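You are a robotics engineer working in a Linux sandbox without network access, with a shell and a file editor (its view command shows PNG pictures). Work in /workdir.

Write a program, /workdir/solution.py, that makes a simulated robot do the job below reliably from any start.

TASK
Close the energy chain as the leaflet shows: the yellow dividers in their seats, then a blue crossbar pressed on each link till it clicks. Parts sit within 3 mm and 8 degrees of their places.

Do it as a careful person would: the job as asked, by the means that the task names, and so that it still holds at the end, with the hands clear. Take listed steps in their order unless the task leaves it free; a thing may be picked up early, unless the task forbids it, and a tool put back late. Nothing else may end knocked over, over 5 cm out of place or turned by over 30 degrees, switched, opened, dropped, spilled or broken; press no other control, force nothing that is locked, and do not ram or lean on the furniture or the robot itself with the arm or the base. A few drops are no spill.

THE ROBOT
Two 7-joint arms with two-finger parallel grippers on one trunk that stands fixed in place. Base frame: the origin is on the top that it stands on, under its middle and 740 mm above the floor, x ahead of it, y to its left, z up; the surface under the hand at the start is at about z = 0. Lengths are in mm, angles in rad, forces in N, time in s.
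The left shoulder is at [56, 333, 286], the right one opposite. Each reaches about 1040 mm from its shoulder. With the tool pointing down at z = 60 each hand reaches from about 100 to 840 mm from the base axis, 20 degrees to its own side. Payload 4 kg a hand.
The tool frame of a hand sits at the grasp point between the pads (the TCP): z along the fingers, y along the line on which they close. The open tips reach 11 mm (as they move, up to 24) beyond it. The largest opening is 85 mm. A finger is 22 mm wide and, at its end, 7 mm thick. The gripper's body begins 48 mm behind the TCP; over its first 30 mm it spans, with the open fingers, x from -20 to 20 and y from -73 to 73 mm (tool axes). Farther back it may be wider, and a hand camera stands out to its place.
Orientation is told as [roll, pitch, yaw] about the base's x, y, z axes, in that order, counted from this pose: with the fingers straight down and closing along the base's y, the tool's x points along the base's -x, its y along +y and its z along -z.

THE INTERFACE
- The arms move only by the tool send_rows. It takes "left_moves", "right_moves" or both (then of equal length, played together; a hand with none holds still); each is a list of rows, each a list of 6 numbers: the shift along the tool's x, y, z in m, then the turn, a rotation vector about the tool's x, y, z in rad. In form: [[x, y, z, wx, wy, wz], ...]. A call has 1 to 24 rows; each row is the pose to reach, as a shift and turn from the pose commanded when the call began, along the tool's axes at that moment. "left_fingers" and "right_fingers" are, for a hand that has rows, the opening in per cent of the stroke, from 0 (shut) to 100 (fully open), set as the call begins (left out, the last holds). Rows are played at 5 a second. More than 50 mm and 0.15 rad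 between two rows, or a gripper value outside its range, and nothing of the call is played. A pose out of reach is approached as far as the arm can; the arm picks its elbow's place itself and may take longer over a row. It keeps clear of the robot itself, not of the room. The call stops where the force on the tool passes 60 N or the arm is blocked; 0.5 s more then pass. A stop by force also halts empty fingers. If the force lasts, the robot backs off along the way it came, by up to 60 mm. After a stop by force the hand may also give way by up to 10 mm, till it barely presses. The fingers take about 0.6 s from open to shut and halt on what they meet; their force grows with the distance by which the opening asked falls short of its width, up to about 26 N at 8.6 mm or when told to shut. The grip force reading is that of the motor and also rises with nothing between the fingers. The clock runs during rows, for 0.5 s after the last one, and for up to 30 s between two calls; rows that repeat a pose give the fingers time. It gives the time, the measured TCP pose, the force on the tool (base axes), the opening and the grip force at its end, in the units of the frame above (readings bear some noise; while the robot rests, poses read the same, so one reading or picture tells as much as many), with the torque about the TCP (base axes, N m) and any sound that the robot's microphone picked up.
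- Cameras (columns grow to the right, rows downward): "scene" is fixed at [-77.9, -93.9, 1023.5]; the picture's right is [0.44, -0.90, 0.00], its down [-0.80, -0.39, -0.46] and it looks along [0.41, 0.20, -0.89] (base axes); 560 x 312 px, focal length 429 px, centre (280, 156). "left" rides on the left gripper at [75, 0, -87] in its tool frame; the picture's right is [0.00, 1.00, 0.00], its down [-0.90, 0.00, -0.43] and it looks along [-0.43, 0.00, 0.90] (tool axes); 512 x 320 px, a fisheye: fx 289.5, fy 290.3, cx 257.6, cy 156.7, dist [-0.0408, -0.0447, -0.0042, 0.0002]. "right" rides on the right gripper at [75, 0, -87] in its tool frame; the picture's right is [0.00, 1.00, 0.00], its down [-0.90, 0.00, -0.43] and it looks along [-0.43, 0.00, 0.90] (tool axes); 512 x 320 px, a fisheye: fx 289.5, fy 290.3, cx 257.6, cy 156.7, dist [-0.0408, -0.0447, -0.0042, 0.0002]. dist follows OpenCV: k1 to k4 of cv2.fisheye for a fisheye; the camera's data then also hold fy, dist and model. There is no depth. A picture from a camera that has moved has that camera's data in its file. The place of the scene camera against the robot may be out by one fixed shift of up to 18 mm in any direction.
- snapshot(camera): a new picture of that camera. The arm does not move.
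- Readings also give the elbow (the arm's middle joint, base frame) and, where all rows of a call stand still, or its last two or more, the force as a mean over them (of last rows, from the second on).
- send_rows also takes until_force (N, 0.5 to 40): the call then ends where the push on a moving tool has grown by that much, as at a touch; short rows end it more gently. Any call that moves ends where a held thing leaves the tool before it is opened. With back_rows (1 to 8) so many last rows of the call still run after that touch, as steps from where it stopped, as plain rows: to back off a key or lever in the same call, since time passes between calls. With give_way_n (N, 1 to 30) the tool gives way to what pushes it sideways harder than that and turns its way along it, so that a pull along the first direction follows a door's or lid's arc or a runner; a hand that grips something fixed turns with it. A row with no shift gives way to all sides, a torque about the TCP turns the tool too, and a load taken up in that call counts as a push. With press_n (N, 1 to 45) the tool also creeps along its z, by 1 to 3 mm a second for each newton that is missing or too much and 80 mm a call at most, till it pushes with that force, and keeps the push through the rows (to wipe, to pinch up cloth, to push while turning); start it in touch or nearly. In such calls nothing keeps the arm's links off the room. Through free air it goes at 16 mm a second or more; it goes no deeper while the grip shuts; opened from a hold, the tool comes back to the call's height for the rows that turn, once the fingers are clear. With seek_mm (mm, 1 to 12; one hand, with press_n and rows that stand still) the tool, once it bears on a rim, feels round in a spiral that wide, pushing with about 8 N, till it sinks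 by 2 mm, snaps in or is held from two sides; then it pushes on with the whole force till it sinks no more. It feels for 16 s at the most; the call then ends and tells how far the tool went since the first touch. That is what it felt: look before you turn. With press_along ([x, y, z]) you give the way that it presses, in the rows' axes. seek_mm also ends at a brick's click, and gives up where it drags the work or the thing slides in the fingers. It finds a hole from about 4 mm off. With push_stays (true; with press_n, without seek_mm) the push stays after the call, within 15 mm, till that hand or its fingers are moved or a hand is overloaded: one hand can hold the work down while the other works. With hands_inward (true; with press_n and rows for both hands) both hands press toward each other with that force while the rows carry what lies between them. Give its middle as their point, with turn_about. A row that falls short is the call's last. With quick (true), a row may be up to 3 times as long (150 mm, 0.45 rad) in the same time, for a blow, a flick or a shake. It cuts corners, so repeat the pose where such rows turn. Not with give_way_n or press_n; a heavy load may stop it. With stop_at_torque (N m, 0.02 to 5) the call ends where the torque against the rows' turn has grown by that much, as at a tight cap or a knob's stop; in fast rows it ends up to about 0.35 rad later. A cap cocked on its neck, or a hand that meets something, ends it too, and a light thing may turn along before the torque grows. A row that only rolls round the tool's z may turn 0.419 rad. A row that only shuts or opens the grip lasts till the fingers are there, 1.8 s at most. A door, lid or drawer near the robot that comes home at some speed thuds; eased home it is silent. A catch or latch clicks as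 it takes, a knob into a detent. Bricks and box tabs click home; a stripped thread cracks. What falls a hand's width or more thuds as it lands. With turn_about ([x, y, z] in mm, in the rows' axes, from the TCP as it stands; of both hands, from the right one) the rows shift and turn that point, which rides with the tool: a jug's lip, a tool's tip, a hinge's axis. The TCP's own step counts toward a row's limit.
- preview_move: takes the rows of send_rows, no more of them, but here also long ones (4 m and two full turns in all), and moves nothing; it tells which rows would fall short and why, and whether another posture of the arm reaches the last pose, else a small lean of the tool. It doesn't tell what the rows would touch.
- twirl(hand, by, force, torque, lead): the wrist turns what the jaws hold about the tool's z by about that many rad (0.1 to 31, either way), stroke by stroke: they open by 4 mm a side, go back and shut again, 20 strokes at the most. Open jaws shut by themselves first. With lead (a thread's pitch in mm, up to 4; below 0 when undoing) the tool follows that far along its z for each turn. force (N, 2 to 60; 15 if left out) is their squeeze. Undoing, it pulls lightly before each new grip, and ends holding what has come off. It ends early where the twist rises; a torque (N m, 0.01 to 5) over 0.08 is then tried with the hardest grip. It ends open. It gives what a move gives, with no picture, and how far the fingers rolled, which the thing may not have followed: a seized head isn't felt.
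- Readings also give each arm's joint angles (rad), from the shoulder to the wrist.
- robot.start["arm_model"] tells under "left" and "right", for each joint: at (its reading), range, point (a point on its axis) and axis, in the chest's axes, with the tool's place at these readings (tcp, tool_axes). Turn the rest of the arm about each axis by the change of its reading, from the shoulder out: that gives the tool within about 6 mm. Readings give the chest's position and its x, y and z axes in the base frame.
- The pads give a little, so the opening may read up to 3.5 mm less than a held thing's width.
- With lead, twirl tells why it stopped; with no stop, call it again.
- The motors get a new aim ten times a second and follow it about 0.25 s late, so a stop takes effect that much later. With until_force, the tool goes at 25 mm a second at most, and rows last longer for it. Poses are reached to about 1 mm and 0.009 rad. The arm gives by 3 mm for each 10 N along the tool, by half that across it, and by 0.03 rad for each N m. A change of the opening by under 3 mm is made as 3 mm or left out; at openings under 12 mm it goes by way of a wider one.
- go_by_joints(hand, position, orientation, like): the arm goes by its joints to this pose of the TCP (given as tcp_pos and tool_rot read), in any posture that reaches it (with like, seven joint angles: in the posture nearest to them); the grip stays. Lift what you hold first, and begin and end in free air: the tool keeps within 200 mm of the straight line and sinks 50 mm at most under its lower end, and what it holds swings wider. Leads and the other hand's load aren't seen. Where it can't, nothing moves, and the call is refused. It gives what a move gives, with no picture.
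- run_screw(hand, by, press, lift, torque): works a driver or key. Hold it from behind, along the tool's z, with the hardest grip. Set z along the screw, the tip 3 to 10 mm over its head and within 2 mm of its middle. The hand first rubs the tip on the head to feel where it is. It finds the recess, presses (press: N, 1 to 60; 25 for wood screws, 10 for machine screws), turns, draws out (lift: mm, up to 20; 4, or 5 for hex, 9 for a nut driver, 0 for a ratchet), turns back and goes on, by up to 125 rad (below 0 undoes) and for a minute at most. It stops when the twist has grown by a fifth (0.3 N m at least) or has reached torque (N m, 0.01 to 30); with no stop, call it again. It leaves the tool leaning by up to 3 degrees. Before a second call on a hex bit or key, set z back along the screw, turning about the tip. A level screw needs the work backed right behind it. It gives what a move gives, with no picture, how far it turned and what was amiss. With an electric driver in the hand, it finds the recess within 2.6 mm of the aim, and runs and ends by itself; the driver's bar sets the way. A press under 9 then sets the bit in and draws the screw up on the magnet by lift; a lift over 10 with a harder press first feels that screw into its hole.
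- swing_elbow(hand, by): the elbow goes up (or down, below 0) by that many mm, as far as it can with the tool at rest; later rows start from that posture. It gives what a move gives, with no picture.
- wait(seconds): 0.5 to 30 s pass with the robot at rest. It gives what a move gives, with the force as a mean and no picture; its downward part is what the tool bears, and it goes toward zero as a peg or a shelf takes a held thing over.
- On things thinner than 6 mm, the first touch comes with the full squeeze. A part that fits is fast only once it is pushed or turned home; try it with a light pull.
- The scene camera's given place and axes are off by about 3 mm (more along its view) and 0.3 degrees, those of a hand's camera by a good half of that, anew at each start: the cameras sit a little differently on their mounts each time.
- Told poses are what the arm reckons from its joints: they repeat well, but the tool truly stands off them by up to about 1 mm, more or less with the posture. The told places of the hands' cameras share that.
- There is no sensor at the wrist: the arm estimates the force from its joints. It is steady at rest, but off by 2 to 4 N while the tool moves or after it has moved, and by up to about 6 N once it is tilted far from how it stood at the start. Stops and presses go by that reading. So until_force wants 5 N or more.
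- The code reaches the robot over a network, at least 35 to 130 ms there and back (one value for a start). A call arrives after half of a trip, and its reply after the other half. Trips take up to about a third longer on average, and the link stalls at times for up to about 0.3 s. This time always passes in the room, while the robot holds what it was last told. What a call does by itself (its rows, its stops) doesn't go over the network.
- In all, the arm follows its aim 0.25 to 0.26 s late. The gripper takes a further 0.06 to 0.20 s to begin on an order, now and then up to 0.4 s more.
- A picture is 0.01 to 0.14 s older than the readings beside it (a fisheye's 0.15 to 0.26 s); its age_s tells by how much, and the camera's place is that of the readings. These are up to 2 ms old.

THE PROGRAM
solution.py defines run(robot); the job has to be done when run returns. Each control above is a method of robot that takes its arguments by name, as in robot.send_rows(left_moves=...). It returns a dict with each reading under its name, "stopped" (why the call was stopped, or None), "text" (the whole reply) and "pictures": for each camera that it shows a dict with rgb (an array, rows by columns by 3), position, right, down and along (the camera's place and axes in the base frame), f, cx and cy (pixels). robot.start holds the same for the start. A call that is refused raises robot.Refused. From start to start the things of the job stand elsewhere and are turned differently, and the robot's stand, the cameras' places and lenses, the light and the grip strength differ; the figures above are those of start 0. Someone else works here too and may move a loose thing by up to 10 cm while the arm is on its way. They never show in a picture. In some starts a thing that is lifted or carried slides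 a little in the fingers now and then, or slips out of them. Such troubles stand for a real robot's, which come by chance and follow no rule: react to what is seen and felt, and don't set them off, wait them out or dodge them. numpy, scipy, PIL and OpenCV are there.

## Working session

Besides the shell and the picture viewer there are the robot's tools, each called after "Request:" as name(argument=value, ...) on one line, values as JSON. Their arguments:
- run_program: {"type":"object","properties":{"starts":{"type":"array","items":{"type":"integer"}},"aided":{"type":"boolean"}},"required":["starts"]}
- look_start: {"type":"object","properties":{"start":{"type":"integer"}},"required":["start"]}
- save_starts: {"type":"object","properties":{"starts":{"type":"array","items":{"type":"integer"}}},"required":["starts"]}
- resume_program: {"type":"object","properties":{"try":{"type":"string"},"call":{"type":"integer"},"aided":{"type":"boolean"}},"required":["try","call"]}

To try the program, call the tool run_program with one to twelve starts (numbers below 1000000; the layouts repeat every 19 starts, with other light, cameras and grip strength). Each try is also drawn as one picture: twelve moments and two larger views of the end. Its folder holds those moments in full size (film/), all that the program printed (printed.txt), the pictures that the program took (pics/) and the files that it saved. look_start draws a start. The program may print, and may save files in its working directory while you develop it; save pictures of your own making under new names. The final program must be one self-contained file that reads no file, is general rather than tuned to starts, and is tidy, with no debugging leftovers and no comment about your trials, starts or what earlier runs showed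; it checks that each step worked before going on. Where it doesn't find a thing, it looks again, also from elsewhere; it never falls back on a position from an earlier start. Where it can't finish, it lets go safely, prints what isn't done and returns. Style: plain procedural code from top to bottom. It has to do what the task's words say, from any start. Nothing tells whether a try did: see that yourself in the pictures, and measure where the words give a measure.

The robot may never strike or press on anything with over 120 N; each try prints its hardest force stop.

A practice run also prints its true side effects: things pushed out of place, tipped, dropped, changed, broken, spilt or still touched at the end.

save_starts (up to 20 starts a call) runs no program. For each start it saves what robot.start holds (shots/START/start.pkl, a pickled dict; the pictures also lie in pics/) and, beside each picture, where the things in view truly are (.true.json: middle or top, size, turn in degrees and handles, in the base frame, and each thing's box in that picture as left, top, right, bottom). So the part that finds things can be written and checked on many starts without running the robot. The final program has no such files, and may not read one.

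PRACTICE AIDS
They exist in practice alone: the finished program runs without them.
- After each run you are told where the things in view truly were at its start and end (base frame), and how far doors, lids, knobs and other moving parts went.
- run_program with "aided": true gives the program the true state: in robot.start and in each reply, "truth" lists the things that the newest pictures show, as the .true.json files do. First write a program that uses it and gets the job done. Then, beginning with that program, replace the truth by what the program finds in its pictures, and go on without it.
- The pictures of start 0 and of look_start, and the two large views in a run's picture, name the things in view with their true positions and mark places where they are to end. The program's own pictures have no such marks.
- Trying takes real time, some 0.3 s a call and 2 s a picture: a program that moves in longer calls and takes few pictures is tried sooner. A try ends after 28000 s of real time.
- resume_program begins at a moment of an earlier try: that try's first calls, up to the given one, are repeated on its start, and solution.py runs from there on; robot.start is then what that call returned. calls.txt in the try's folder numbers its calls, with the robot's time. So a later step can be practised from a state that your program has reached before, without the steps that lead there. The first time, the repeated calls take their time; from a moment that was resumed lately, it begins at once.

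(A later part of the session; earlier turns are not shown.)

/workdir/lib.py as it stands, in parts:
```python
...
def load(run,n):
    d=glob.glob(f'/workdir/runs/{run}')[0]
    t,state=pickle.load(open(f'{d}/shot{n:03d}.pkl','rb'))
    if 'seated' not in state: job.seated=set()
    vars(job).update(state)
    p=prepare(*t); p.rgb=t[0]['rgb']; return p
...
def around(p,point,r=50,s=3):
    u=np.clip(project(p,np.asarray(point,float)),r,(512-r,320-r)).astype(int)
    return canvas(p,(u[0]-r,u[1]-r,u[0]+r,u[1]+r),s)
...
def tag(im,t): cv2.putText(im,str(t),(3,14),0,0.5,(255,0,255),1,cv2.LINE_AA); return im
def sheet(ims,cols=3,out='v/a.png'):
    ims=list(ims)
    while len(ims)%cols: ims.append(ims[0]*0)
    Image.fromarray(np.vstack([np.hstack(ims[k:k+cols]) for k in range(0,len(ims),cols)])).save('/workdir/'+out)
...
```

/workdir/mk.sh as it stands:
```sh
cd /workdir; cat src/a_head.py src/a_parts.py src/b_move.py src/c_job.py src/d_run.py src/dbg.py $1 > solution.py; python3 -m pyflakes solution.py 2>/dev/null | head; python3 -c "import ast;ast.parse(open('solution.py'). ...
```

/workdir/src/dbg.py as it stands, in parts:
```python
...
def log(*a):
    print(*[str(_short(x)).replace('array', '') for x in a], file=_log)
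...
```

```bash
cd /workdir; cat > ev2.py <<'E'
import sys,re
num=lambda l:[float(x) for x in re.findall(r'-?\d+\.?\d*',l)]
for run in sys.argv[1:]:
  print('==',run); shot=0; out=''
  for l in open(f'/workdir/runs/{run}/log.txt'):
    m=re.match(r'   \[shot (\d+)',l)
    if m: shot=m.group(1)
    v=num(l)
    if l.startswith('DROP'): out+=f'\nDROP{int(v[0])}'
    elif l.startswith('grip'): out+=f'\n  @{shot} {l[5]}({v[0]:.0f},{v[1]:.0f},{v[2]:.0f} r{v[3]:.1f} p{v[4]:.1f}) '+('none' if 'inf' in l else f'{"L" if "left" in l else "R"} lean{v[8]:.1f} sk{v[10]:.1f} th{v[11]:.0f} c{v[13]:.0f}')
    elif l.startswith('closed'): out+=f' w{v[0]:.0f}'
    elif l.startswith('MISSED'): out+=f' MISS(z{v[2]:.1f} w{v[3]:.0f} up{v[4]:.0f})'
    elif l.startswith('LOST'): out+=' LOST'
    elif l.startswith('release'): out+=' rel'
    elif l.startswith('place True'): out+=' seat'
    elif l.startswith('place F'): out+=f' put(z{v[2]:.0f} r{v[3]:.1f} p{v[4]:.1f})'
    elif l.startswith('drag'): out+=' DRAG'
    elif l.startswith('search'): out+=' s'
    elif l.startswith('SEEK'): out+=f' seek{v[0]:.0f}'
    elif l.startswith('pressed'): out+=f' P{v[0]:.0f}/{v[1]:.0f}'
    elif l.startswith('sits'): out+=' ok' if len(v)>=5 and v[2]<1.3 and v[3]>0.8 and (v[0]**2+v[1]**2)<6.25 else f' NOSIT@{shot}{v}'
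    elif l.startswith('close look') and '[]' in l: out+=' gone'
    elif l.startswith('lying') and len(v)>=13 and (v[10]>0.9 or v[11]<0.8): out+=f' bad@{shot}(n{v[0]:.0f} m{v[10]:.1f} c{v[11]:.1f})'
  print(out)
E
python3 ev2.py 014_start0 014_start1
```

```text
== 014_start0

  @6 d(197,304,-0 r0.0 p-0.0) R lean-0.0 sk0.0 th4 c0 w4 seat rel ok
  @12 d(223,376,-0 r0.0 p-0.0) R lean0.1 sk0.0 th4 c0 w4 seat rel ok
  @15 d(457,351,-0 r0.0 p-0.0) L lean-0.0 sk0.0 th4 c0 w4 seat
DROP1 LOST s bad@25(n313 m1.0 c0.9)
  @25 d(325,54,5 r-0.0 p-0.0) L lean0.1 sk0.0 th18 c15 gone bad@29(n93 m0.4 c0.8) bad@29(n75 m1.0 c0.8)
  @29 d(292,-154,-0 r0.0 p-0.0) L lean-0.0 sk0.0 th4 c0 w4 seat
DROP2 LOST s
  @36 d(304,159,15 r-0.0 p0.8) L lean0.1 sk0.0 th4 c15 w4 put(z2 r0.0 p0.2) rel
  @41 d(196,176,-0 r0.0 p0.0) R lean0.0 sk0.0 th4 c0 w4 seat
DROP3 LOST s
  @47 d(327,177,25 r2.0 p-0.4) R lean0.2 sk0.6 th20 c58
  @47 d(327,177,25 r2.0 p-0.4) R lean-0.3 sk0.7 th20 c66 w0 MISS(z-0.5 w0 up5)
  @51 d(321,180,22 r2.1 p-0.0) R lean0.5 sk0.2 th9 c49
  @51 d(321,180,22 r2.1 p-0.0) R lean0.4 sk0.3 th9 c57
  @51 d(321,180,22 r2.1 p-0.0) R lean-0.4 sk0.3 th9 c56 w9 put(z7 r1.8 p-0.0) rel
  @55 d(192,174,6 r1.7 p-0.0) R lean-0.7 sk0.0 th18 c15
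  @55 d(192,174,6 r1.7 p-0.0) R lean0.9 sk0.0 th18 c15
  @55 d(192,174,6 r1.7 p-0.0) R lean0.7 sk0.0 th18 c15
  @55 d(192,174,6 r1.7 p-0.0) R lean-0.9 sk0.0 th18 c15
  @55 d(192,174,6 r1.7 p-0.0) R lean-0.8 sk0.0 th18 c15
  @55 d(192,174,6 r1.7 p-0.0) R lean-0.5 sk0.0 th18 c15
  @55 d(192,174,6 r1.7 p-0.0) R lean-0.4 sk0.0 th18 c15
  @55 d(192,174,6 r1.7 p-0.0) R lean0.8 sk0.0 th18 c15
  @55 d(192,174,6 r1.7 p-0.0) R lean-0.8 sk0.0 th18 c55
  @55 d(192,174,6 r1.7 p-0.0) R lean-0.7 sk0.0 th18 c55
  @55 d(192,174,6 r1.7 p-0.0) R lean0.8 sk0.0 th18 c55
  @55 d(192,174,6 r1.7 p-0.0) R lean-0.3 sk0.0 th18 c55
  @56 d(193,174,6 r1.7 p-0.0) R lean0.7 sk0.0 th18 c155 DRAG
  @58 d(175,161,7 r-1.8 p-0.1) R lean-0.8 sk0.0 th18 c25
  @58 d(175,161,7 r-1.8 p-0.1) R lean0.8 sk0.0 th18 c25
  @58 d(175,161,7 r-1.8 p-0.1) R lean1.0 sk0.0 th18 c25
  @58 d(175,161,7 r-1.8 p-0.1) R lean-0.6 sk0.0 th18 c25
  @58 d(175,161,7 r-1.8 p-0.1) R lean-0.5 sk0.0 th18 c25
  @58 d(175,161,7 r-1.8 p-0.1) R lean1.1 sk0.0 th18 c25
  @58 d(175,161,7 r-1.8 p-0.1) L lean1.1 sk0.0 th18 c25 w18 put(z9 r-0.2 p-0.0)
DROP4 LOST s
  @65 d(323,84,19 r-1.5 p0.1) L lean0.4 sk0.1 th9 c43 w9 put(z7 r-1.8 p-0.0) rel
  @70 d(317,52,10 r-1.0 p0.0) L lean-0.1 sk0.0 th18 c55 w18 put(z5 r-0.2 p-0.0) rel
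  @75 d(476,36,0 r-0.0 p0.0) L lean-0.0 sk0.0 th4 c0 w4 seat
DROP5 LOST s
  @82 d(312,138,27 r1.7 p0.0) L lean-0.0 sk0.0 th18 c15 w18 put(z7 r1.8 p-0.0) rel
  @87 d(423,246,7 r-1.8 p-0.1) R lean-0.5 sk0.0 th18 c55 w18 put(z9 r-0.2 p-0.0)
DROP6 LOST s bad@94(n873 m1.0 c1.0)
  @94 d(321,117,24 r-2.2 p-0.0) R lean0.4 sk0.3 th9 c51 w9 put(z7 r-1.8 p-0.0) rel
  @99 d(195,175,7 r1.8 p0.0) R lean-0.5 sk0.0 th18 c55 gone
  @103 d(195,176,8 r1.8 p0.0) R lean-0.5 sk0.0 th18 c15 gone
  @107 d(196,176,8 r-1.8 p-0.0) R lean-0.5 sk0.0 th18 c15 gone
  @111 d(196,176,7 r-1.8 p-0.0) R lean-0.5 sk0.0 th18 c15 gone
  @115 d(195,176,8 r1.8 p0.0) R lean-0.5 sk0.0 th18 c55 gone
  @119 d(195,176,7 r-1.8 p-0.0) R lean-0.5 sk0.0 th18 c15 gone
  @123 d(195,176,8 r-1.8 p-0.1) R lean-0.5 sk0.0 th18 c15 gone
  @127 d(196,176,7 r-1.8 p0.0) R lean-0.5 sk0.0 th18 c15 gone
  @131 d(195,176,8 r1.8 p0.1) R lean-0.5 sk0.0 th18 c55 gone
  @135 d(196,176,7 r-1.8 p-0.0) R lean-0.5 sk0.0 th18 c55 gone
  @139 d(195,175,7 r-1.8 p-0.1) R lean-0.5 sk0.0 th18 c15 gone
  @143 d(195,176,7 r1.8 p0.1) R lean-0.5 sk0.0 th18 c55 gone
  @147 d(196,176,7 r-1.8 p-0.0) R lean0.8 sk0.0 th18 c15 w18 put(z9 r-0.2 p-0.0)
DROP7 LOST s
  @154 d(324,58,11 r-0.0 p-0.8) R lean0.2 sk0.0 th4 c25 w4 put(z2 r0.0 p-0.2) rel
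  @159 d(195,182,-0 r-0.0 p-0.0) R lean0.0 sk0.0 th4 c0 w4 seat
DROP8 LOST s
  @166 d(302,62,17 r1.1 p0.1) R lean0.7 sk0.0 th19 c40 w18 put(z7 r1.8 p-0.0) rel
  @171 d(196,176,7 r-1.8 p0.1) R lean-0.6 sk0.0 th18 c55 w18 put(z9 r-0.2 p-0.0)
DROP9 LOST s
  @178 d(298,-12,15 r-1.1 p0.1) R lean0.5 sk0.8 th34 c90 w33 put(z7 r-1.1 p0.1) LOST s
  @185 d(311,-31,29 r2.1 p-0.2) R lean0.2 sk0.0 th18 c15 w18 put(z7 r1.8 p-0.0) rel
  @190 d(194,-34,7 r1.8 p0.1) L lean-0.7 sk0.0 th18 c15 w18 put(z9 r0.2 p-0.0)
DROP10 LOST s
  @197 d(300,-1,9 r0.8 p0.0) L lean0.1 sk0.1 th19 c19 w18 put(z5 r0.2 p-0.0) rel
== 014_start1

  @6 d(208,211,-0 r0.0 p-0.0) R lean-0.0 sk0.0 th4 c0 w4 seat rel ok
  @12 d(208,285,-0 r0.0 p-0.0) R lean0.1 sk0.0 th4 c0 w4 seat rel ok
  @15 d(396,313,-0 r0.0 p-0.0) L lean-0.0 sk0.0 th4 c0 w4 seat
DROP1 LOST s
  @25 d(287,78,25 r1.7 p0.1) L lean0.2 sk0.3 th20 c32 w20 put(z7 r1.8 p-0.0) rel
  @30 d(424,155,6 r1.8 p0.1) L lean-0.0 sk0.0 th18 c15 w18 put(z7 r1.8 p-0.0)
DROP2 LOST s
  @37 d(312,265,29 r2.5 p0.0) L lean0.0 sk0.6 th15 c39 w14 put(z26 r2.5 p0.0) rel
  @42 d(438,169,5 r1.7 p-0.1) L lean-0.5 sk0.0 th18 c155 w18 put(z9 r0.2 p-0.0)
DROP3 LOST s bad@49(n446 m0.9 c1.0)
  @49 d(297,39,10 r0.0 p0.8) L lean0.1 sk0.0 th4 c25 w4 put(z2 r0.0 p0.2) rel
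  @54 d(194,80,-1 r0.0 p0.0) L lean0.0 sk0.0 th4 c0 w4 seat
DROP4 LOST s bad@61(n128 m1.3 c0.8) bad@61(n61 m1.2 c0.8) s s s s s s s s s s s bad@103(n67 m0.2 c0.5) s s s
  @112 d(159,170,-0 r0.0 p-0.0) R lean-0.0 sk0.0 th4 c0 w4 seat
DROP5 LOST s
  @120 d(326,216,12 r1.0 p0.4) R lean0.1 sk0.8 th8 c134 w0 MISS(z0.5 w0 up2)
  @124 d(326,216,12 r-1.1 p-0.3) R lean0.3 sk0.8 th6 c153 DRAG
  @127 d(326,216,11 r1.1 p0.3) R lean-0.3 sk0.6 th23 c123 w5 MISS(z0.6 w4 up5) bad@131(n248 m1.4 c0.9)
  @131 d(321,208,6 r-0.1 p0.0) R lean0.1 sk0.0 th18 c15 gone bad@135(n101 m0.9 c0.7) bad@135(n91 m1.1 c0.7) s bad@141(n81 m1.1 c0.7) bad@141(n77 m1.1 c0.4)
  @147 d(296,295,13 r0.3 p0.0) L lean0.8 sk0.0 th18 c15 w18 put(z5 r0.2 p-0.0) rel
  @152 d(425,157,-1 r-0.0 p0.0) L lean0.0 sk0.0 th4 c0 w4 seat
DROP6 LOST s bad@159(n161 m1.3 c0.8)
  @159 d(326,139,24 r2.2 p0.4) L lean0.1 sk0.4 th10 c98 w10 put(z7 r1.8 p-0.0) put(z21 r2.2 p0.4) LOST s
  @167 d(323,210,5 r-0.1 p0.0) L lean0.1 sk0.0 th18 c15 gone bad@171(n117 m1.5 c0.8) bad@171(n67 m1.3 c0.8)
  @171 d(408,37,6 r1.8 p-0.1) L lean0.8 sk0.0 th18 c15 w18 put(z9 r0.2 p-0.0)
DROP7 LOST s bad@178(n326 m1.0 c0.9)
  @178 d(292,138,24 r2.2 p-0.4) L lean-0.5 sk0.6 th20 c60 w19 MISS(z-0.1 w0 up15)
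  @182 d(298,149,10 r-0.0 p0.8) L lean0.1 sk0.0 th4 c15 w4 put(z2 r0.0 p0.2) rel
  @187 d(322,211,8 r0.1 p0.1) R lean0.0 sk0.0 th4 c15 w4 MISS(z0.8 w4 up1) bad@191(n247 m1.1 c0.8)
  @191 d(322,209,5 r0.0 p-0.0) R lean0.0 sk0.0 th18 c15 gone bad@195(n68 m1.4 c0.7) bad@195(n51 m1.5 c0.7)
  @195 d(194,151,-1 r-0.0 p-0.0) R lean0.0 sk0.0 th4 c0 w4 seat
DROP8 LOST s bad@202(n164 m1.5 c0.7)
  @202 d(310,270,30 r2.6 p-0.1) R lean-0.0 sk0.6 th15 c44 w14 put(z27 r2.6 p-0.1) rel
  @207 d(405,155,7 r-1.8 p0.0) R lean-0.0 sk0.0 th18 c15 w18 put(z7 r-1.8 p-0.0)
DROP9 LOST s bad@214(n100 m1.0 c0.8) bad@214(n52 m0.9 c0.6)
  @214 d(311,178,27 r1.9 p-0.2) R lean0.1 sk0.1 th19 c19 w18 put(z7 r1.8 p-0.0) put(z13 r1.9 p-0.2) rel
  @220 d(425,149,6 r-1.7 p0.1) L lean0.7 sk0.0 th18 c15 w18 put(z9 r-0.2 p-0.0)
DROP10 LOST s bad@227(n1516 m1.2 c1.0)
  @227 d(312,1,24 r1.7 p-0.2) L lean-0.0 sk0.3 th10 c64 w0 MISS(z-0.5 w0 up1)
  @231 d(310,2,18 r-1.4 p0.1) L lean0.4 sk0.1 th30 c24 w31 put(z8 r-1.4 p0.1) rel
  @236 d(335,-21,12 r-1.9 p0.7) none DRAG bad@239(n190 m1.3 c0.9)
  @239 d(327,-7,6 r-0.0 p0.0) L lean-0.0 sk0.0 th4 c15 w4 put(z-0 r0.0 p-0.0) rel
```

```bash
cd /workdir && cat > t6.py <<'E'
from lib import *
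ims=[];ms=[]
for run,n,pt in (('014_start0',26,(325,54,16)),('014_start0',27,(325,54,16)),('014_start0',28,(325,54,16)),('014_start0',29,(325,54,16)),('014_start0',100,(195,175,6)),('014_start1',59,(327,-7,17)),('014_start1',60,(327,-7,17)),('014_start1',61,(327,-7,17)),('014_start1',133,(322,209,17)),('014_start1',134,(322,209,17)),('014_start1',145,(296,295,25)),('014_start1',147,(296,295,25))):
    p=load(run,n)
    ims.append(tag(around(p,pt,38,3)[0],n))
    p.rgb=np.dstack([p.masks['divider']*255,np.clip(p.hsv[...,0]*4,0,255),np.clip(p.hsv[...,1]*255,0,255)]).astype(np.uint8)
    ms.append(around(p,pt,38,3)[0])
sheet(ims[:6]+ms[:6]+ims[6:]+ms[6:],6)
E
python3 t6.py; awk '/shot 55\]/,/shot 56\]/' runs/014_start0/log.txt | cut -c1-330 | head -12
```

```text
   [shot 55] right call 307 cpu 80.24
   preview right right hand would fall short: row 10, 11, 12, 13, 14, 15, 16, 17 (row 10: the arm would meet the robot's body; short by 3.0 mm and 0.087 rad; another posture of the arm reaches the last pose)
   preview right right hand would fall short: row 11, 12, 13, 14, 15, 16, 17 (row 11: the arm would meet the robot's body; short by 18.0 mm and 0.07 rad; another posture of the arm reaches the last pose)
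   preview right right hand would fall short: row 13, 14, 15, 16, 17, 18 (row 13: the arm would meet the robot's body; short by 39.0 mm and 0.07 rad; another posture of the arm reaches the last pose)
   preview right right hand would fall short: row 13, 14, 15, 16, 17, 18, 19, 20, 21, 22 (row 13: the arm would meet the robot's body; short by 11.0 mm and 0.14 rad; another posture of the arm reaches the last pose)
   preview right right hand would fall short: row 22, 23, 24 (row 22: joint 6, 7 at its end (1 is at the shoulder); short by 11.0 mm and 0.14 rad; another posture of the arm reaches the last pose)
   preview right right hand would fall short: row 22, 23, 24 (row 22: joint 6, 7 at its end (1 is at the shoulder); short by 12.0 mm and 0.175 rad; another posture of the arm reaches the last pose)
   preview right right hand would fall short: row 22, 23, 24 (row 22: joint 6, 7 at its end (1 is at the shoulder); short by 18.0 mm and 0.175 rad; another posture of the arm reaches the last pose)
   preview right right hand would fall short: row 21, 22, 23, 24 (row 21: joint 6, 7 at its end (1 is at the shoulder); short by 14.0 mm and 0.192 rad; another posture of the arm reaches the last pose)
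   preview right right hand would fall short: row 20, 21, 22, 23, 24 (row 20: the arm would meet the robot's body; short by 13.0 mm and 0.227 rad; another posture of the arm reaches the last pose)
   preview right right hand would fall short: row 20, 21, 22, 23, 24 (row 20: joint 7 at its end (1 is at the shoulder); short by 7.0 mm and 0.14 rad; another posture of the arm reaches the last pose)
   preview right right hand would fall short: row 20, 21, 22, 23, 24 (row 20: joint 6, 7 at its end (1 is at the shoulder); short by 11.0 mm and 0.105 rad; another posture of the arm reaches the last pose)
```

View /workdir/v/a.png

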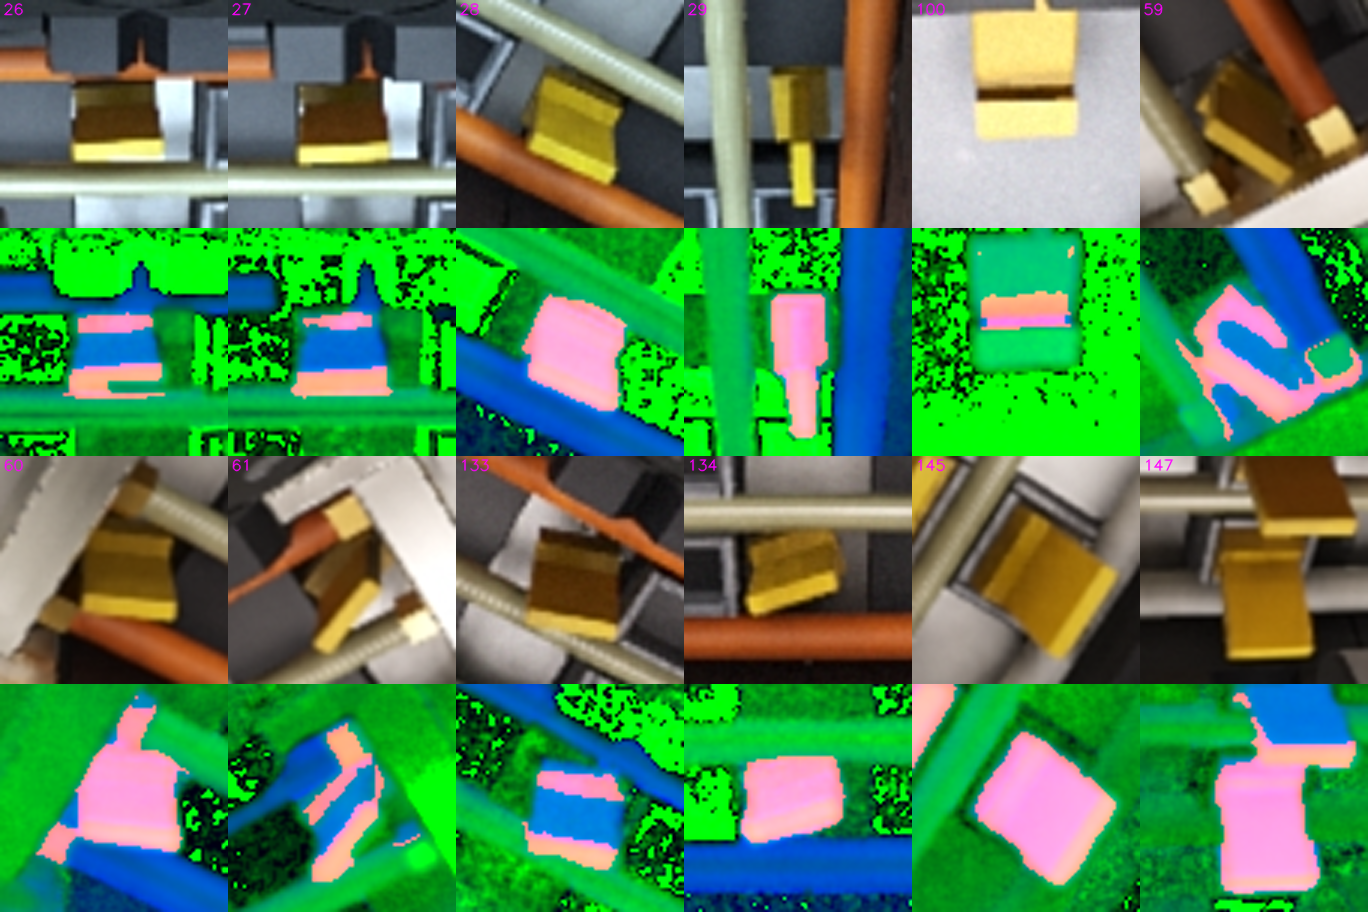

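```bash
cd /workdir && sh mk.sh && wc -l src/*.py && cat src/a_head.py
```

```text
  431 src/a_head.py
  203 src/a_parts.py
  221 src/b_move.py
  593 src/c_job.py
   26 src/d_run.py
   42 src/dbg.py
   34 src/t_cycle.py
   28 src/t_drop.py
 1578 total
"""Close the energy chain: six dividers into their seats, then a crossbar on each of the six links.

Lengths are in mm, angles in rad. A pose is (x, y, z, roll, pitch, yaw), a frame its 4 x 4 matrix.
Hand frame: origin at the TCP, x away from the camera, y along the closing line, z up to the wrist.
Chain frame: origin on the table under its middle, x toward the orange cable, y toward link 1.
Part frame: origin under the standing part, x along its long side, z up.
"""
import itertools
from types import SimpleNamespace

import cv2
import numpy as np
from numpy.linalg import inv, norm
from scipy.ndimage import gaussian_filter, label, map_coordinates
from scipy.optimize import linear_sum_assignment
from scipy.spatial.transform import Rotation

# The robot
HANDS = ('right', 'left')
SIDE = {'right': -1, 'left': 1}
SHOULDER = {hand: np.array([60.0, 330.0 * SIDE[hand], 286.0]) for hand in HANDS}
UPPER_ARM, FOREARM = 420.8, 314.4
WRIST = 309.5               # from the TCP up to the wrist's joint
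TIP = 24.5                  # from the TCP down to the tips of nearly shut fingers
WIDE = 85.0
CAMERA = np.array([-75.0, 0.0, 87.0])
TOOL_AXES = np.diag([-1.0, 1.0, -1.0, 1.0])
PARKED = {'right': (380, -400, 330, 0, 0, -1.0), 'left': (165, 715, 330, 0, 0, 2.3)}

# Solids are lists of boxes, each from its lowest to its highest corner
BRACKET = [[(-100, -26, 60), (72, 26, 100)]]
BODY = np.array(BRACKET + [[(-40, -40, 0), (40, 40, 60)], [(16, 286, 0), (104, 374, 350)],
                           [(16, -374, 0), (104, -286, 350)]])
CARD = np.array([[(0, -212, -5), (300, 212, 305)]])         # a leaflet and what it hides
CARD_LEAN = 0.54

# The chain
LINKS = (2.5 - np.arange(6)) * 55.0
SEAT_X, PLATE_Z, FLOOR_Z, RIM_Z, BAR_Z, WALL_Z = 12.8, 5.8, 12.1, 20.4, 35.5, 49.4
CABLES = ((28.7, 18.2, 4.6), (0.0, 21.1, 3.7), (-28.7, 18.2, 4.6))      # x, z, radius
SEATS = {                   # in the leaflet's order
    'divider': [(x, y, FLOOR_Z, 0, 0, np.pi / 2) for y in LINKS[::2] for x in (SEAT_X, -SEAT_X)],
    'crossbar': [(0, y, BAR_Z, 0, 0, 0) for y in LINKS],
}
NUTS = np.array([[(x - 7, y - 6, z - 7), (x + 7, y + 6, z + 7)] for x, z, _ in CABLES for y in (-172, 172)])
PLATE = [[(-61, -200, 0), (61, 200, PLATE_Z)]]
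TROUGH = np.array(PLATE + [[(35.9, -188, 0), (45.9, 188, WALL_Z)], [(-45.9, -188, 0), (-35.9, 188, WALL_Z)],
                           [(-40, 177, 0), (40, 190, 32)], [(-40, -190, 0), (40, -177, 32)], *NUTS]
                  + [[(-36, y - 13.9, 0), (36, y + 13.9, FLOOR_Z)] for y in LINKS]
                  + [[(x - wide * r, -177, z - high * r), (x + wide * r, 177, z + high * r)]
                     for x, z, r in CABLES for wide, high in ((1, 0.35), (0.76, 0.76), (0.35, 1))])
CHAIN = np.r_[TROUGH, [[(-21, y - 11, 0), (21, y + 11, RIM_Z)] for y in LINKS[::2]]]      # with the seats
FIRST_DOUBT = np.diag(np.r_[5, 5, 0.4, 0.02, np.repeat([1.2, 0.003], 3)] ** 2)      # see believe

# The parts
SHAPE = {
    'divider': np.array([[(-9, -6, 0), (9, 6, 8)], [(-9, -2, 0), (9, 2, 29)]], float),
    'crossbar': np.array([[(-42, -10, 8.5), (42, 10, 14.5)], [(-42, -10, 0), (-36.3, 10, 14.5)],
                          [(36.3, -10, 0), (42, 10, 14.5)]]),
}
SEATED = {                  # what shows of them in their seats
    'divider': np.array([[(-9, -6, 6), (9, 6, 8)], [(-9, -2, 6), (9, 2, 29)]], float),
    'crossbar': np.array([[(-42, -10, 12), (42, 10, 14.5)], [(-36, -10, 8.5), (36, 10, 14.5)]]),
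}
MIDDLE = {'divider': np.array([0, 0, 11.0]), 'crossbar': np.array([0, 0, 10.0])}
HUE = {'divider': (35, 62), 'crossbar': (205, 238)}
SATURATION = {'divider': 0.5, 'crossbar': 0.2}
SIZE = {'divider': 20.0, 'crossbar': 44.0}                  # the root of the area that a part shows
GRIP_Z = {'divider': 17.0, 'crossbar': 7.0}                 # the fingertips above the part's underside
THICKNESS = {'divider': 4.0, 'crossbar': 20.0}              # between the fingers
PRESSES = ((0, 30), (0, 40), (30, 30), (-30, 30))           # where along a crossbar to press, and how hard (N)
LEANS = (0, 0.15, -0.15, 0.3, -0.3, 0.45, -0.45, 0.6, -0.6)
RESTS = {                   # how a part can be set down: height, roll, pitch, and how far it then is from standing
    'divider': ((0, 0, 0, 0), (2, 0, 0.22, 0.05), (5, 0.2, 0, 0.1), (9, 0.2, 0, 0.2), (7, 1.76, 0, 1),
                (9, 0, np.pi / 2, 1)),
    'crossbar': ((0, 0, 0, 0), (8.4, 0, 0.2, 0.1), (42, 0, np.pi / 2, 1), (10, np.pi / 2, 0, 2), (14.5, np.pi, 0, 2)),
}
HOVER = 45.0                # over a part or its place, on the way there and back
GAP = 20.0                  # over its place, for the last look at a held part
NARROW = 6.0                # how much wider than a part the fingers open where there is little room
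LET_GO = {True: 9.0, False: 26.0}       # how far the fingers open from a part: in its seat, and on the table

job = SimpleNamespace()     # the robot, its last readings and all that is known of the table


# ---------------------------------------------------------------- geometry

def frame(pose):
    """The frame of a pose, or the frames of an array of poses."""
    pose = np.asarray(pose, float)
    out = np.zeros(pose.shape[:-1] + (4, 4))
    turns = Rotation.from_euler('xyz', pose[..., 3:].reshape(-1, 3)).as_matrix()
    out[..., :3, :3] = turns.reshape(pose.shape[:-1] + (3, 3))
    out[..., :3, 3] = pose[..., :3]
    out[..., 3, 3] = 1
    return out


def pose_of(matrix, near_yaw=0.0):
    """The pose of a frame, or the poses of frames, with the yaw that lies nearest to near_yaw."""
    roll = np.arctan2(matrix[..., 2, 1], matrix[..., 2, 2])
    pitch = -np.arcsin(np.clip(matrix[..., 2, 0], -1, 1))
    yaw = near_yaw + wrap(np.arctan2(matrix[..., 1, 0], matrix[..., 0, 0]) - near_yaw)
    return np.concatenate([matrix[..., :3, 3], np.stack([roll, pitch, yaw], -1)], -1)


def wrap(angle):
    return (angle + np.pi) % (2 * np.pi) - np.pi


def shift(x=0.0, y=0.0, z=0.0):
    return frame([x, y, z, 0, 0, 0])


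def turn(roll=0.0, pitch=0.0, yaw=0.0):
    return frame(np.stack(np.broadcast_arrays(0, 0, 0, roll, pitch, yaw), -1))


def both_ways(place):
    """A part fits its place just as well when it is turned by half a turn."""
    return place @ turn(yaw=(0, np.pi))


def apply(matrix, points):
    return np.asarray(points, float) @ np.swapaxes(matrix[..., :3, :3], -1, -2) + (
        matrix[..., None, :3, 3] if matrix.ndim > 2 else matrix[:3, 3])


def angle_between(a, b):
    return norm(Rotation.from_matrix(a[:3, :3].T @ b[:3, :3]).as_rotvec())


def grown(boxes, margin):
    return np.asarray(boxes) + [[-margin], [margin]]


def points_in(boxes, step=6.0):
    """Points spread evenly through the boxes, just inside their faces."""
    return np.vstack([list(itertools.product(*[np.linspace(a, b, int((b - a) / step) + 2) for a, b in box.T]))
                      for box in grown(boxes, -0.7)])


def box_distance(points, boxes):
    """Signed distance of each point from the nearest of the boxes."""
    coordinates, nearest = np.moveaxis(points, -1, 0).copy(), np.inf
    for low, high in boxes:
        x, y, z = (np.abs(c - (a + b) / 2) - (b - a) / 2 for c, a, b in zip(coordinates, low, high))
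        outside = np.sqrt(np.maximum(x, 0) ** 2 + np.maximum(y, 0) ** 2 + np.maximum(z, 0) ** 2)
        nearest = np.minimum(nearest, outside + np.minimum(np.maximum(np.maximum(x, y), z), 0))
    return nearest


def hidden(points, eye, boxes):
    """Whether one of the boxes lies between each point and the eye."""
    boxes = np.asarray(boxes, float)
    way = (eye - points)[:, None] + 1e-9
    a, b = (boxes[:, 0] - points[:, None]) / way, (boxes[:, 1] - points[:, None]) / way
    enter, leave = np.minimum(a, b).max(2), np.maximum(a, b).min(2)
    return ((leave > enter) & (leave > 0.004) & (enter < 1)).any(1)


def screened(points, eye, solids):
    """The same for a list of solids, each with its frame."""
    return np.any([np.zeros(len(points), bool)] + [hidden(apply(inv(place), points), apply(inv(place), eye), boxes)
                                                   for place, boxes in solids], 0)


def rod_distance(points, start, end, radius):
    along = np.subtract(end, start)
    share = np.clip((points - start) @ along / (along @ along), 0, 1)
    return norm(points - start - share[..., None] * along, axis=-1) - radius


# ---------------------------------------------------------------- pictures

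def take_picture(hand):
    """A new picture of a hand's camera, with its colours balanced on the grey things in it."""
    shot = job.robot.snapshot(camera=hand)['pictures'][hand]
    return prepare(shot, hand, frame(hand_pose(hand)), job.now[hand + '_gripper_width'])


def prepare(shot, hand, hand_frame, opening):
    rgb = shot['rgb'].astype(np.float32) + 4
    sample = rgb[::4, ::4].reshape(-1, 3)
    sample = sample[(sample.min(1) > 50) & (sample.max(1) < 250)]
    casts, cast = np.log(sample[:, [0, 2]] / sample[:, [1]]), np.zeros(2)
    for width in (0.25, 0.15, 0.1):
        grey = np.abs(casts - cast).max(1) < width
        cast = np.median(casts[grey], 0) if grey.any() else cast
    rgb /= np.exp([cast[0], 0, cast[1]]).astype(np.float32)
    smooth = cv2.GaussianBlur(rgb, (0, 0), 0.6)
    told = np.eye(4)
    told[:3] = np.column_stack([shot['right'], shot['down'], shot['along'], shot['position']])
    pic = SimpleNamespace(
        hand=hand, hand_frame=hand_frame, opening=opening, told=told, eye=told @ frame(job.beliefs[hand][4:]),
        focal=np.array([shot['f'], shot['fy']]), centre=np.array([shot['cx'], shot['cy']]),
        lens=np.r_[np.asarray(shot['dist'])[::-1], 1], grey=smooth.mean(2),
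        yellowness=smooth[..., :2].mean(2) - smooth[..., 2], hsv=cv2.cvtColor(smooth, cv2.COLOR_RGB2HSV))
    pic.masks = {kind: cv2.morphologyEx(colour_mask(pic, HUE[kind], SATURATION[kind]), cv2.MORPH_CLOSE, np.ones((3, 3)))
                 for kind in SHAPE}
    return pic


def chain_frame(hand=None):
    """Where the chain lies as an arm reckons it; by default the arm that is at work."""
    x, y, z, yaw = job.beliefs[hand or job.hand][:4]
    return frame([x, y, z, 0, 0, yaw])


def eye_of(pic):
    """The frame of a picture's camera: the told one, and how far its mount is known to stand off that."""
    return pic.told @ frame(job.beliefs[pic.hand][4:])


def project(pic, points, eye=None):
    """The pixels of points through the fisheye lens."""
    seen = apply(inv(pic.eye if eye is None else eye), points)
    radius = norm(seen[..., :2], axis=-1) + 1e-9
    angle = np.minimum(np.arctan2(radius, seen[..., 2]), 1.3)
    return pic.centre + pic.focal * seen[..., :2] * (angle * np.polyval(pic.lens, angle ** 2) / radius)[..., None]


def rays(pic, pixels):
    """The directions, in the base frame, in which these pixels look."""
    flat = (np.asarray(pixels, float) - pic.centre) / pic.focal
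    radius = norm(flat, axis=-1, keepdims=True) + 1e-9
    angle = radius
    for _ in range(8):
        angle = radius / np.polyval(pic.lens, np.minimum(angle, 1.3) ** 2)
    return np.concatenate([flat * np.sin(angle) / radius, np.cos(angle)], -1) @ pic.eye[:3, :3].T


def behind_hand(pic, points, margin=2.3):
    """Whether the camera's own fingers may hide these points."""
    half = pic.opening / 2
    tip = TIP - 13.5 * (pic.opening / WIDE) ** 3
    finger = grown([[(-11, half, -tip), (11, half + 7, 40)], [(-11, half + 7, 6 - tip), (11, half + 14, 40)],
                    [(-18, half + 1, 36 - tip), (20, 75, 70)]], margin)
    return screened(points, pic.eye[:3, 3], [(pic.hand_frame, np.r_[finger, finger * (1, -1, 1)])])


def in_picture(pic, pixels, margin=4):
    rows, columns = pic.grey.shape
    inside = ((pixels >= margin) & (pixels < np.array([columns, rows]) - 1 - margin)).all(-1)
    return inside & (norm((pixels - pic.centre) / pic.focal, axis=-1) < 0.88)


def colour_mask(pic, hues, saturation):
    hue, sat, value = np.moveaxis(pic.hsv, 2, 0)
    return ((hue > hues[0]) & (hue < hues[1]) & (sat > saturation) & (sat * value > 18)).astype(np.uint8)


def sample(image, pixels):
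    return map_coordinates(image, [pixels[..., 1], pixels[..., 0]], order=1, mode='nearest')


def snap_to_edges(image, pixels, normals, reach):
    """Moves pixels along their normals to where the image rises most steeply; gives that rise too."""
    steps = np.arange(-reach - 1, reach + 1.01, 0.25)
    lines = pixels[:, None] + steps[:, None] * normals[:, None]
    along = (normals[:, ::-1] * [1, -1])[:, None]
    profile = sum(sample(image, lines + k * along) for k in (-1, 0, 1)) / 3
    rise = (profile[:, 8:] - profile[:, :-8] + profile[:, 6:-2] - profile[:, 2:-6]) / 3
    best = rise.argmax(1)
    inner = np.clip(best, 1, rise.shape[1] - 2)
    before, peak, after = (rise[np.arange(len(best)), inner + k] for k in (-1, 0, 1))
    offset = steps[inner + 4] + 0.25 * np.clip((after - before) / (4 * peak - 2 * before - 2 * after + 1e-6), -1, 1)
    return pixels + offset[:, None] * normals, np.where(best == inner, peak, 0)


def top_view(pic, image, grid):
    """An image of the picture as it falls on a grid of points; NaN where they aren't seen."""
    pixels = project(pic, grid)
    seen = in_picture(pic, pixels) & ~behind_hand(pic, grid.reshape(-1, 3)).reshape(grid.shape[:2])
    return np.where(seen, sample(image.astype(np.float32), pixels), np.nan)


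def table_grid(height):
    x, y = np.meshgrid(np.arange(0, 720, 3.0), np.arange(-600, 950, 3.0), indexing='ij')
    return np.dstack([x, y, np.full_like(x, height)])


# ---------------------------------------------------------------- seeing the chain and the leaflets

def chain_edges(eye):
    """Points on the chain's edges that an eye can see, with their directions and their brighter sides."""
    edges = []

    def add(start, end, bright):
        for share in (0.125, 0.375, 0.625, 0.875):
            edges.append((np.add(start, np.subtract(end, start) * share), np.subtract(end, start), bright))

    for link, y in enumerate(LINKS):
        for side, end in itertools.product((-1, 1), repeat=2):
            facing = (eye[1] - y) * end - 14
            if facing > 0 or facing > -20 or link % 2:
                z = PLATE_Z if facing > 0 else FLOOR_Z
                add((7 * side, y + 13.9 * end, z), (20 * side, y + 13.9 * end, z), (0, end, 0))
            add((37 * side, y + 11.9 * end, WALL_Z), (42 * side, y + 11.9 * end, WALL_Z), (0, end, 0))
            if abs(y + 23 * end) < 155:
                add((37 * side, y + 23.1 * end, WALL_Z), (44 * side, y + 23.1 * end, WALL_Z), (0, -end, 0))
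            if eye[0] * side < 45:
                add((45.9 * side, y + 13 * end, WALL_Z), (45.9 * side, y + 22 * end, WALL_Z), (side, 0, 0))
            bright = -side if eye[0] * side > 36 else side
            add((35.9 * side, y + 13 * end, WALL_Z), (35.9 * side, y + 22 * end, WALL_Z), (bright, 0, 0))
            if link % 2 == 0:
                x = SEAT_X * side
                add((x - 4, y + 10.4 * end, RIM_Z), (x + 4, y + 10.4 * end, RIM_Z), (0, end, 0))
                add((x + 6.6 * end, y - 6, RIM_Z), (x + 6.6 * end, y + 6, RIM_Z), (end, 0, 0))
        for (x, z, radius), side in itertools.product(CABLES if link % 2 else (), (-1, 1)):
            out = np.array([eye[2] - z, 0, x - eye[0]]) * side / np.hypot(eye[2] - z, x - eye[0])
            add(radius * out + (x, y - 9, z), radius * out + (x, y + 9, z), -out)
    points, directions, brights = (np.array(column, float) for column in zip(*edges))
    solids = [[(35.8, -165, 0), (45.2, 165, WALL_Z - 0.4)], [(-45.2, -165, 0), (-35.8, 165, WALL_Z - 0.4)],
              [(-45, 170, 0), (45, 182, 42)], [(-45, -182, 0), (45, -170, 42)]]
    solids += [[(x - 0.7 * r, -170, z - 0.6 * r), (x + 0.7 * r, 170, z + 0.6 * r)] for x, z, r in CABLES]
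    seen = ~hidden(points, eye, solids)
    return points[seen], directions[seen], brights[seen]


def fit_chain(pic):
    """Fits the chain's edges to a picture, and so refines the chain's place and the camera's mount.

    Gives the chain's frame as it stands against the hand in this picture, or None if it doesn't fit.
    """
    def chain_seen(values):
        slack = pic.hand_frame @ frame(values[10:]) @ inv(pic.hand_frame)
        return slack @ frame([*values[:3], 0, 0, values[3]])

    def pixels_of(values, points):
        return project(pic, apply(chain_seen(values), points), pic.told @ frame(values[4:10]))

    prior = np.r_[job.beliefs[pic.hand], np.zeros(6)]
    prior_weight = np.diag(np.r_[np.zeros(10), np.repeat([0.4, 0.0015], 3) ** -2])
    prior_weight[:10, :10] = inv(job.doubt[pic.hand])
    nudges = np.diag(np.r_[1, 1, 1, 0.01, np.tile(np.repeat([1, 0.01], 3), 2)] * 0.01)
    coloured = cv2.dilate(sum(pic.masks.values()), np.ones((7, 7)))
    points, directions, brights = chain_edges(apply(inv(chain_seen(prior)), pic.eye[:3, 3]))
    pixels = pixels_of(prior, points)
    usable = (in_picture(pic, pixels, 8) & (sample(coloured, pixels) == 0)
              & ~behind_hand(pic, apply(chain_seen(prior), points), 3))
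    if usable.sum() < 20:
        return None
    points, directions, brights = points[usable], directions[usable], brights[usable]
    values = prior.copy()
    for reach in (5, 4, 3, 2, 1.5, 1.5):
        pixels = pixels_of(values, points)
        normals = (pixels_of(values, points + 0.01 * directions) - pixels)[:, ::-1] * [1, -1]
        normals *= np.sign((normals * (pixels_of(values, points + 0.1 * brights) - pixels)).sum(1))[:, None]
        normals /= norm(normals, axis=1, keepdims=True) + 1e-12
        found, rise = snap_to_edges(pic.grey, pixels, normals, reach)
        errors = ((pixels - found) * normals).sum(1)
        slopes = np.column_stack([((pixels_of(values + nudge, points) - pixels) * normals).sum(1) / nudge.sum()
                                  for nudge in nudges])
        step = np.zeros(16)
        for _ in range(6):
            left = errors + slopes @ step
            weights = (rise > 2.5) * np.minimum(rise / 15, 1) ** 2 / (1 + (left / (0.25 * reach)) ** 2)
            weight = slopes.T @ (slopes * weights[:, None]) + prior_weight
            step = -np.linalg.solve(weight, slopes.T @ (weights * errors) + prior_weight @ (values - prior))
        values += step
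    pic.agreement = np.mean((rise > 2.5) & (np.abs(left) < 0.7))
    if pic.agreement < 0.55:
        return None
    job.beliefs[pic.hand], job.doubt[pic.hand] = values[:10], inv(weight)[:10, :10]
    pic.eye = eye_of(pic)
    return chain_seen(values)


def believe(chain):
    """Starts both arms' beliefs anew: the chain's x, y, z and yaw, then the pose of the camera on its mount."""
    job.beliefs = {hand: np.r_[chain, np.zeros(6)] for hand in HANDS}
    job.doubt = {hand: FIRST_DOUBT for hand in HANDS}


def find_chain(pics):
    """Finds the orange cable in top views of the pictures, then fits the chain round it."""
    grid = table_grid(CABLES[0][1])
    orange = np.max([np.nan_to_num(top_view(pic, colour_mask(pic, (12, 31), 0.55), grid)) for pic in pics], 0)
    joined = cv2.dilate((orange > 0.5).astype(np.uint8), np.ones((3, 3)))
    count, labels = cv2.connectedComponents(joined)
    for patch in range(1, count):
        spots = grid[(labels == patch) & (orange > 0.5)][:, :2]
        if len(spots) < 120:
            continue
        middle = spots.mean(0)
        along, across = np.linalg.svd(spots - middle, full_matrices=False)[2]
        reach = (spots - middle) @ along
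        if abs(np.ptp(reach) - 340) > 35 or np.std((spots - middle) @ across) > 7:
            continue
        middle += along * (reach.min() + reach.max()) / 2
        along *= np.sign(along[1])
        for way, offset in itertools.product((along, -along), (0, -7, 7, -14, 14)):
            yaw = np.arctan2(-way[0], way[1])
            centre = apply(frame([*middle, 0, 0, 0, yaw]), (-CABLES[0][0], offset, 0))
            believe(np.r_[centre, yaw])
            nearest = min(pics, key=lambda pic: norm(project(pic, centre) - pic.centre))
            if fit_chain(nearest) is not None:
                believe(job.beliefs[nearest.hand][:4])
                for pic in pics:
                    fit_chain(pic)
                return True
    return False


def find_leaflets(pics):
    """The frames of the leaflets' lower edges: straight steps from the table to white card."""
    grid = table_grid(0)
    rises, seen = np.zeros(grid.shape[:2]), np.zeros(grid.shape[:2])
    for pic in pics:
        light = np.log(top_view(pic, pic.hsv[..., 2] * (1 - pic.hsv[..., 1]) + 30, grid))
        ahead = np.minimum(np.roll(light, -2, 0), np.roll(light, -3, 0))
        behind = np.maximum(np.roll(light, 2, 0), np.roll(light, 4, 0))
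        rise = np.clip((ahead - behind) / 0.15, -0.2, 1)
        rises += np.nan_to_num(rise)
        seen += np.isfinite(rise)
    edge = np.where(seen > 0, rises / np.maximum(seen, 1) - 0.35, 0).astype(np.float32)
    edge[apply(inv(chain_frame()), grid)[..., 0] < 100] = 0
    leaflets = []
    for _ in range(3):
        tries = []
        for yaw in np.arange(-0.3, 0.301, 0.01):
            line = np.zeros((45, 141), np.float32)
            line[np.round(22 - np.sin(yaw) * np.arange(-70, 71)).astype(int), np.arange(141)] = 1 / 141
            score = cv2.filter2D(edge, -1, line, borderType=cv2.BORDER_CONSTANT)
            tries.append((score.max(), *grid.reshape(-1, 3)[score.argmax()], 0, 0, yaw))
        score, *pose = max(tries)
        if score > 0.12:
            leaflets.append(frame(pose))
            edge[np.abs(apply(inv(frame(pose)), grid)[..., 1]) < 240] = 0
    return leaflets
```

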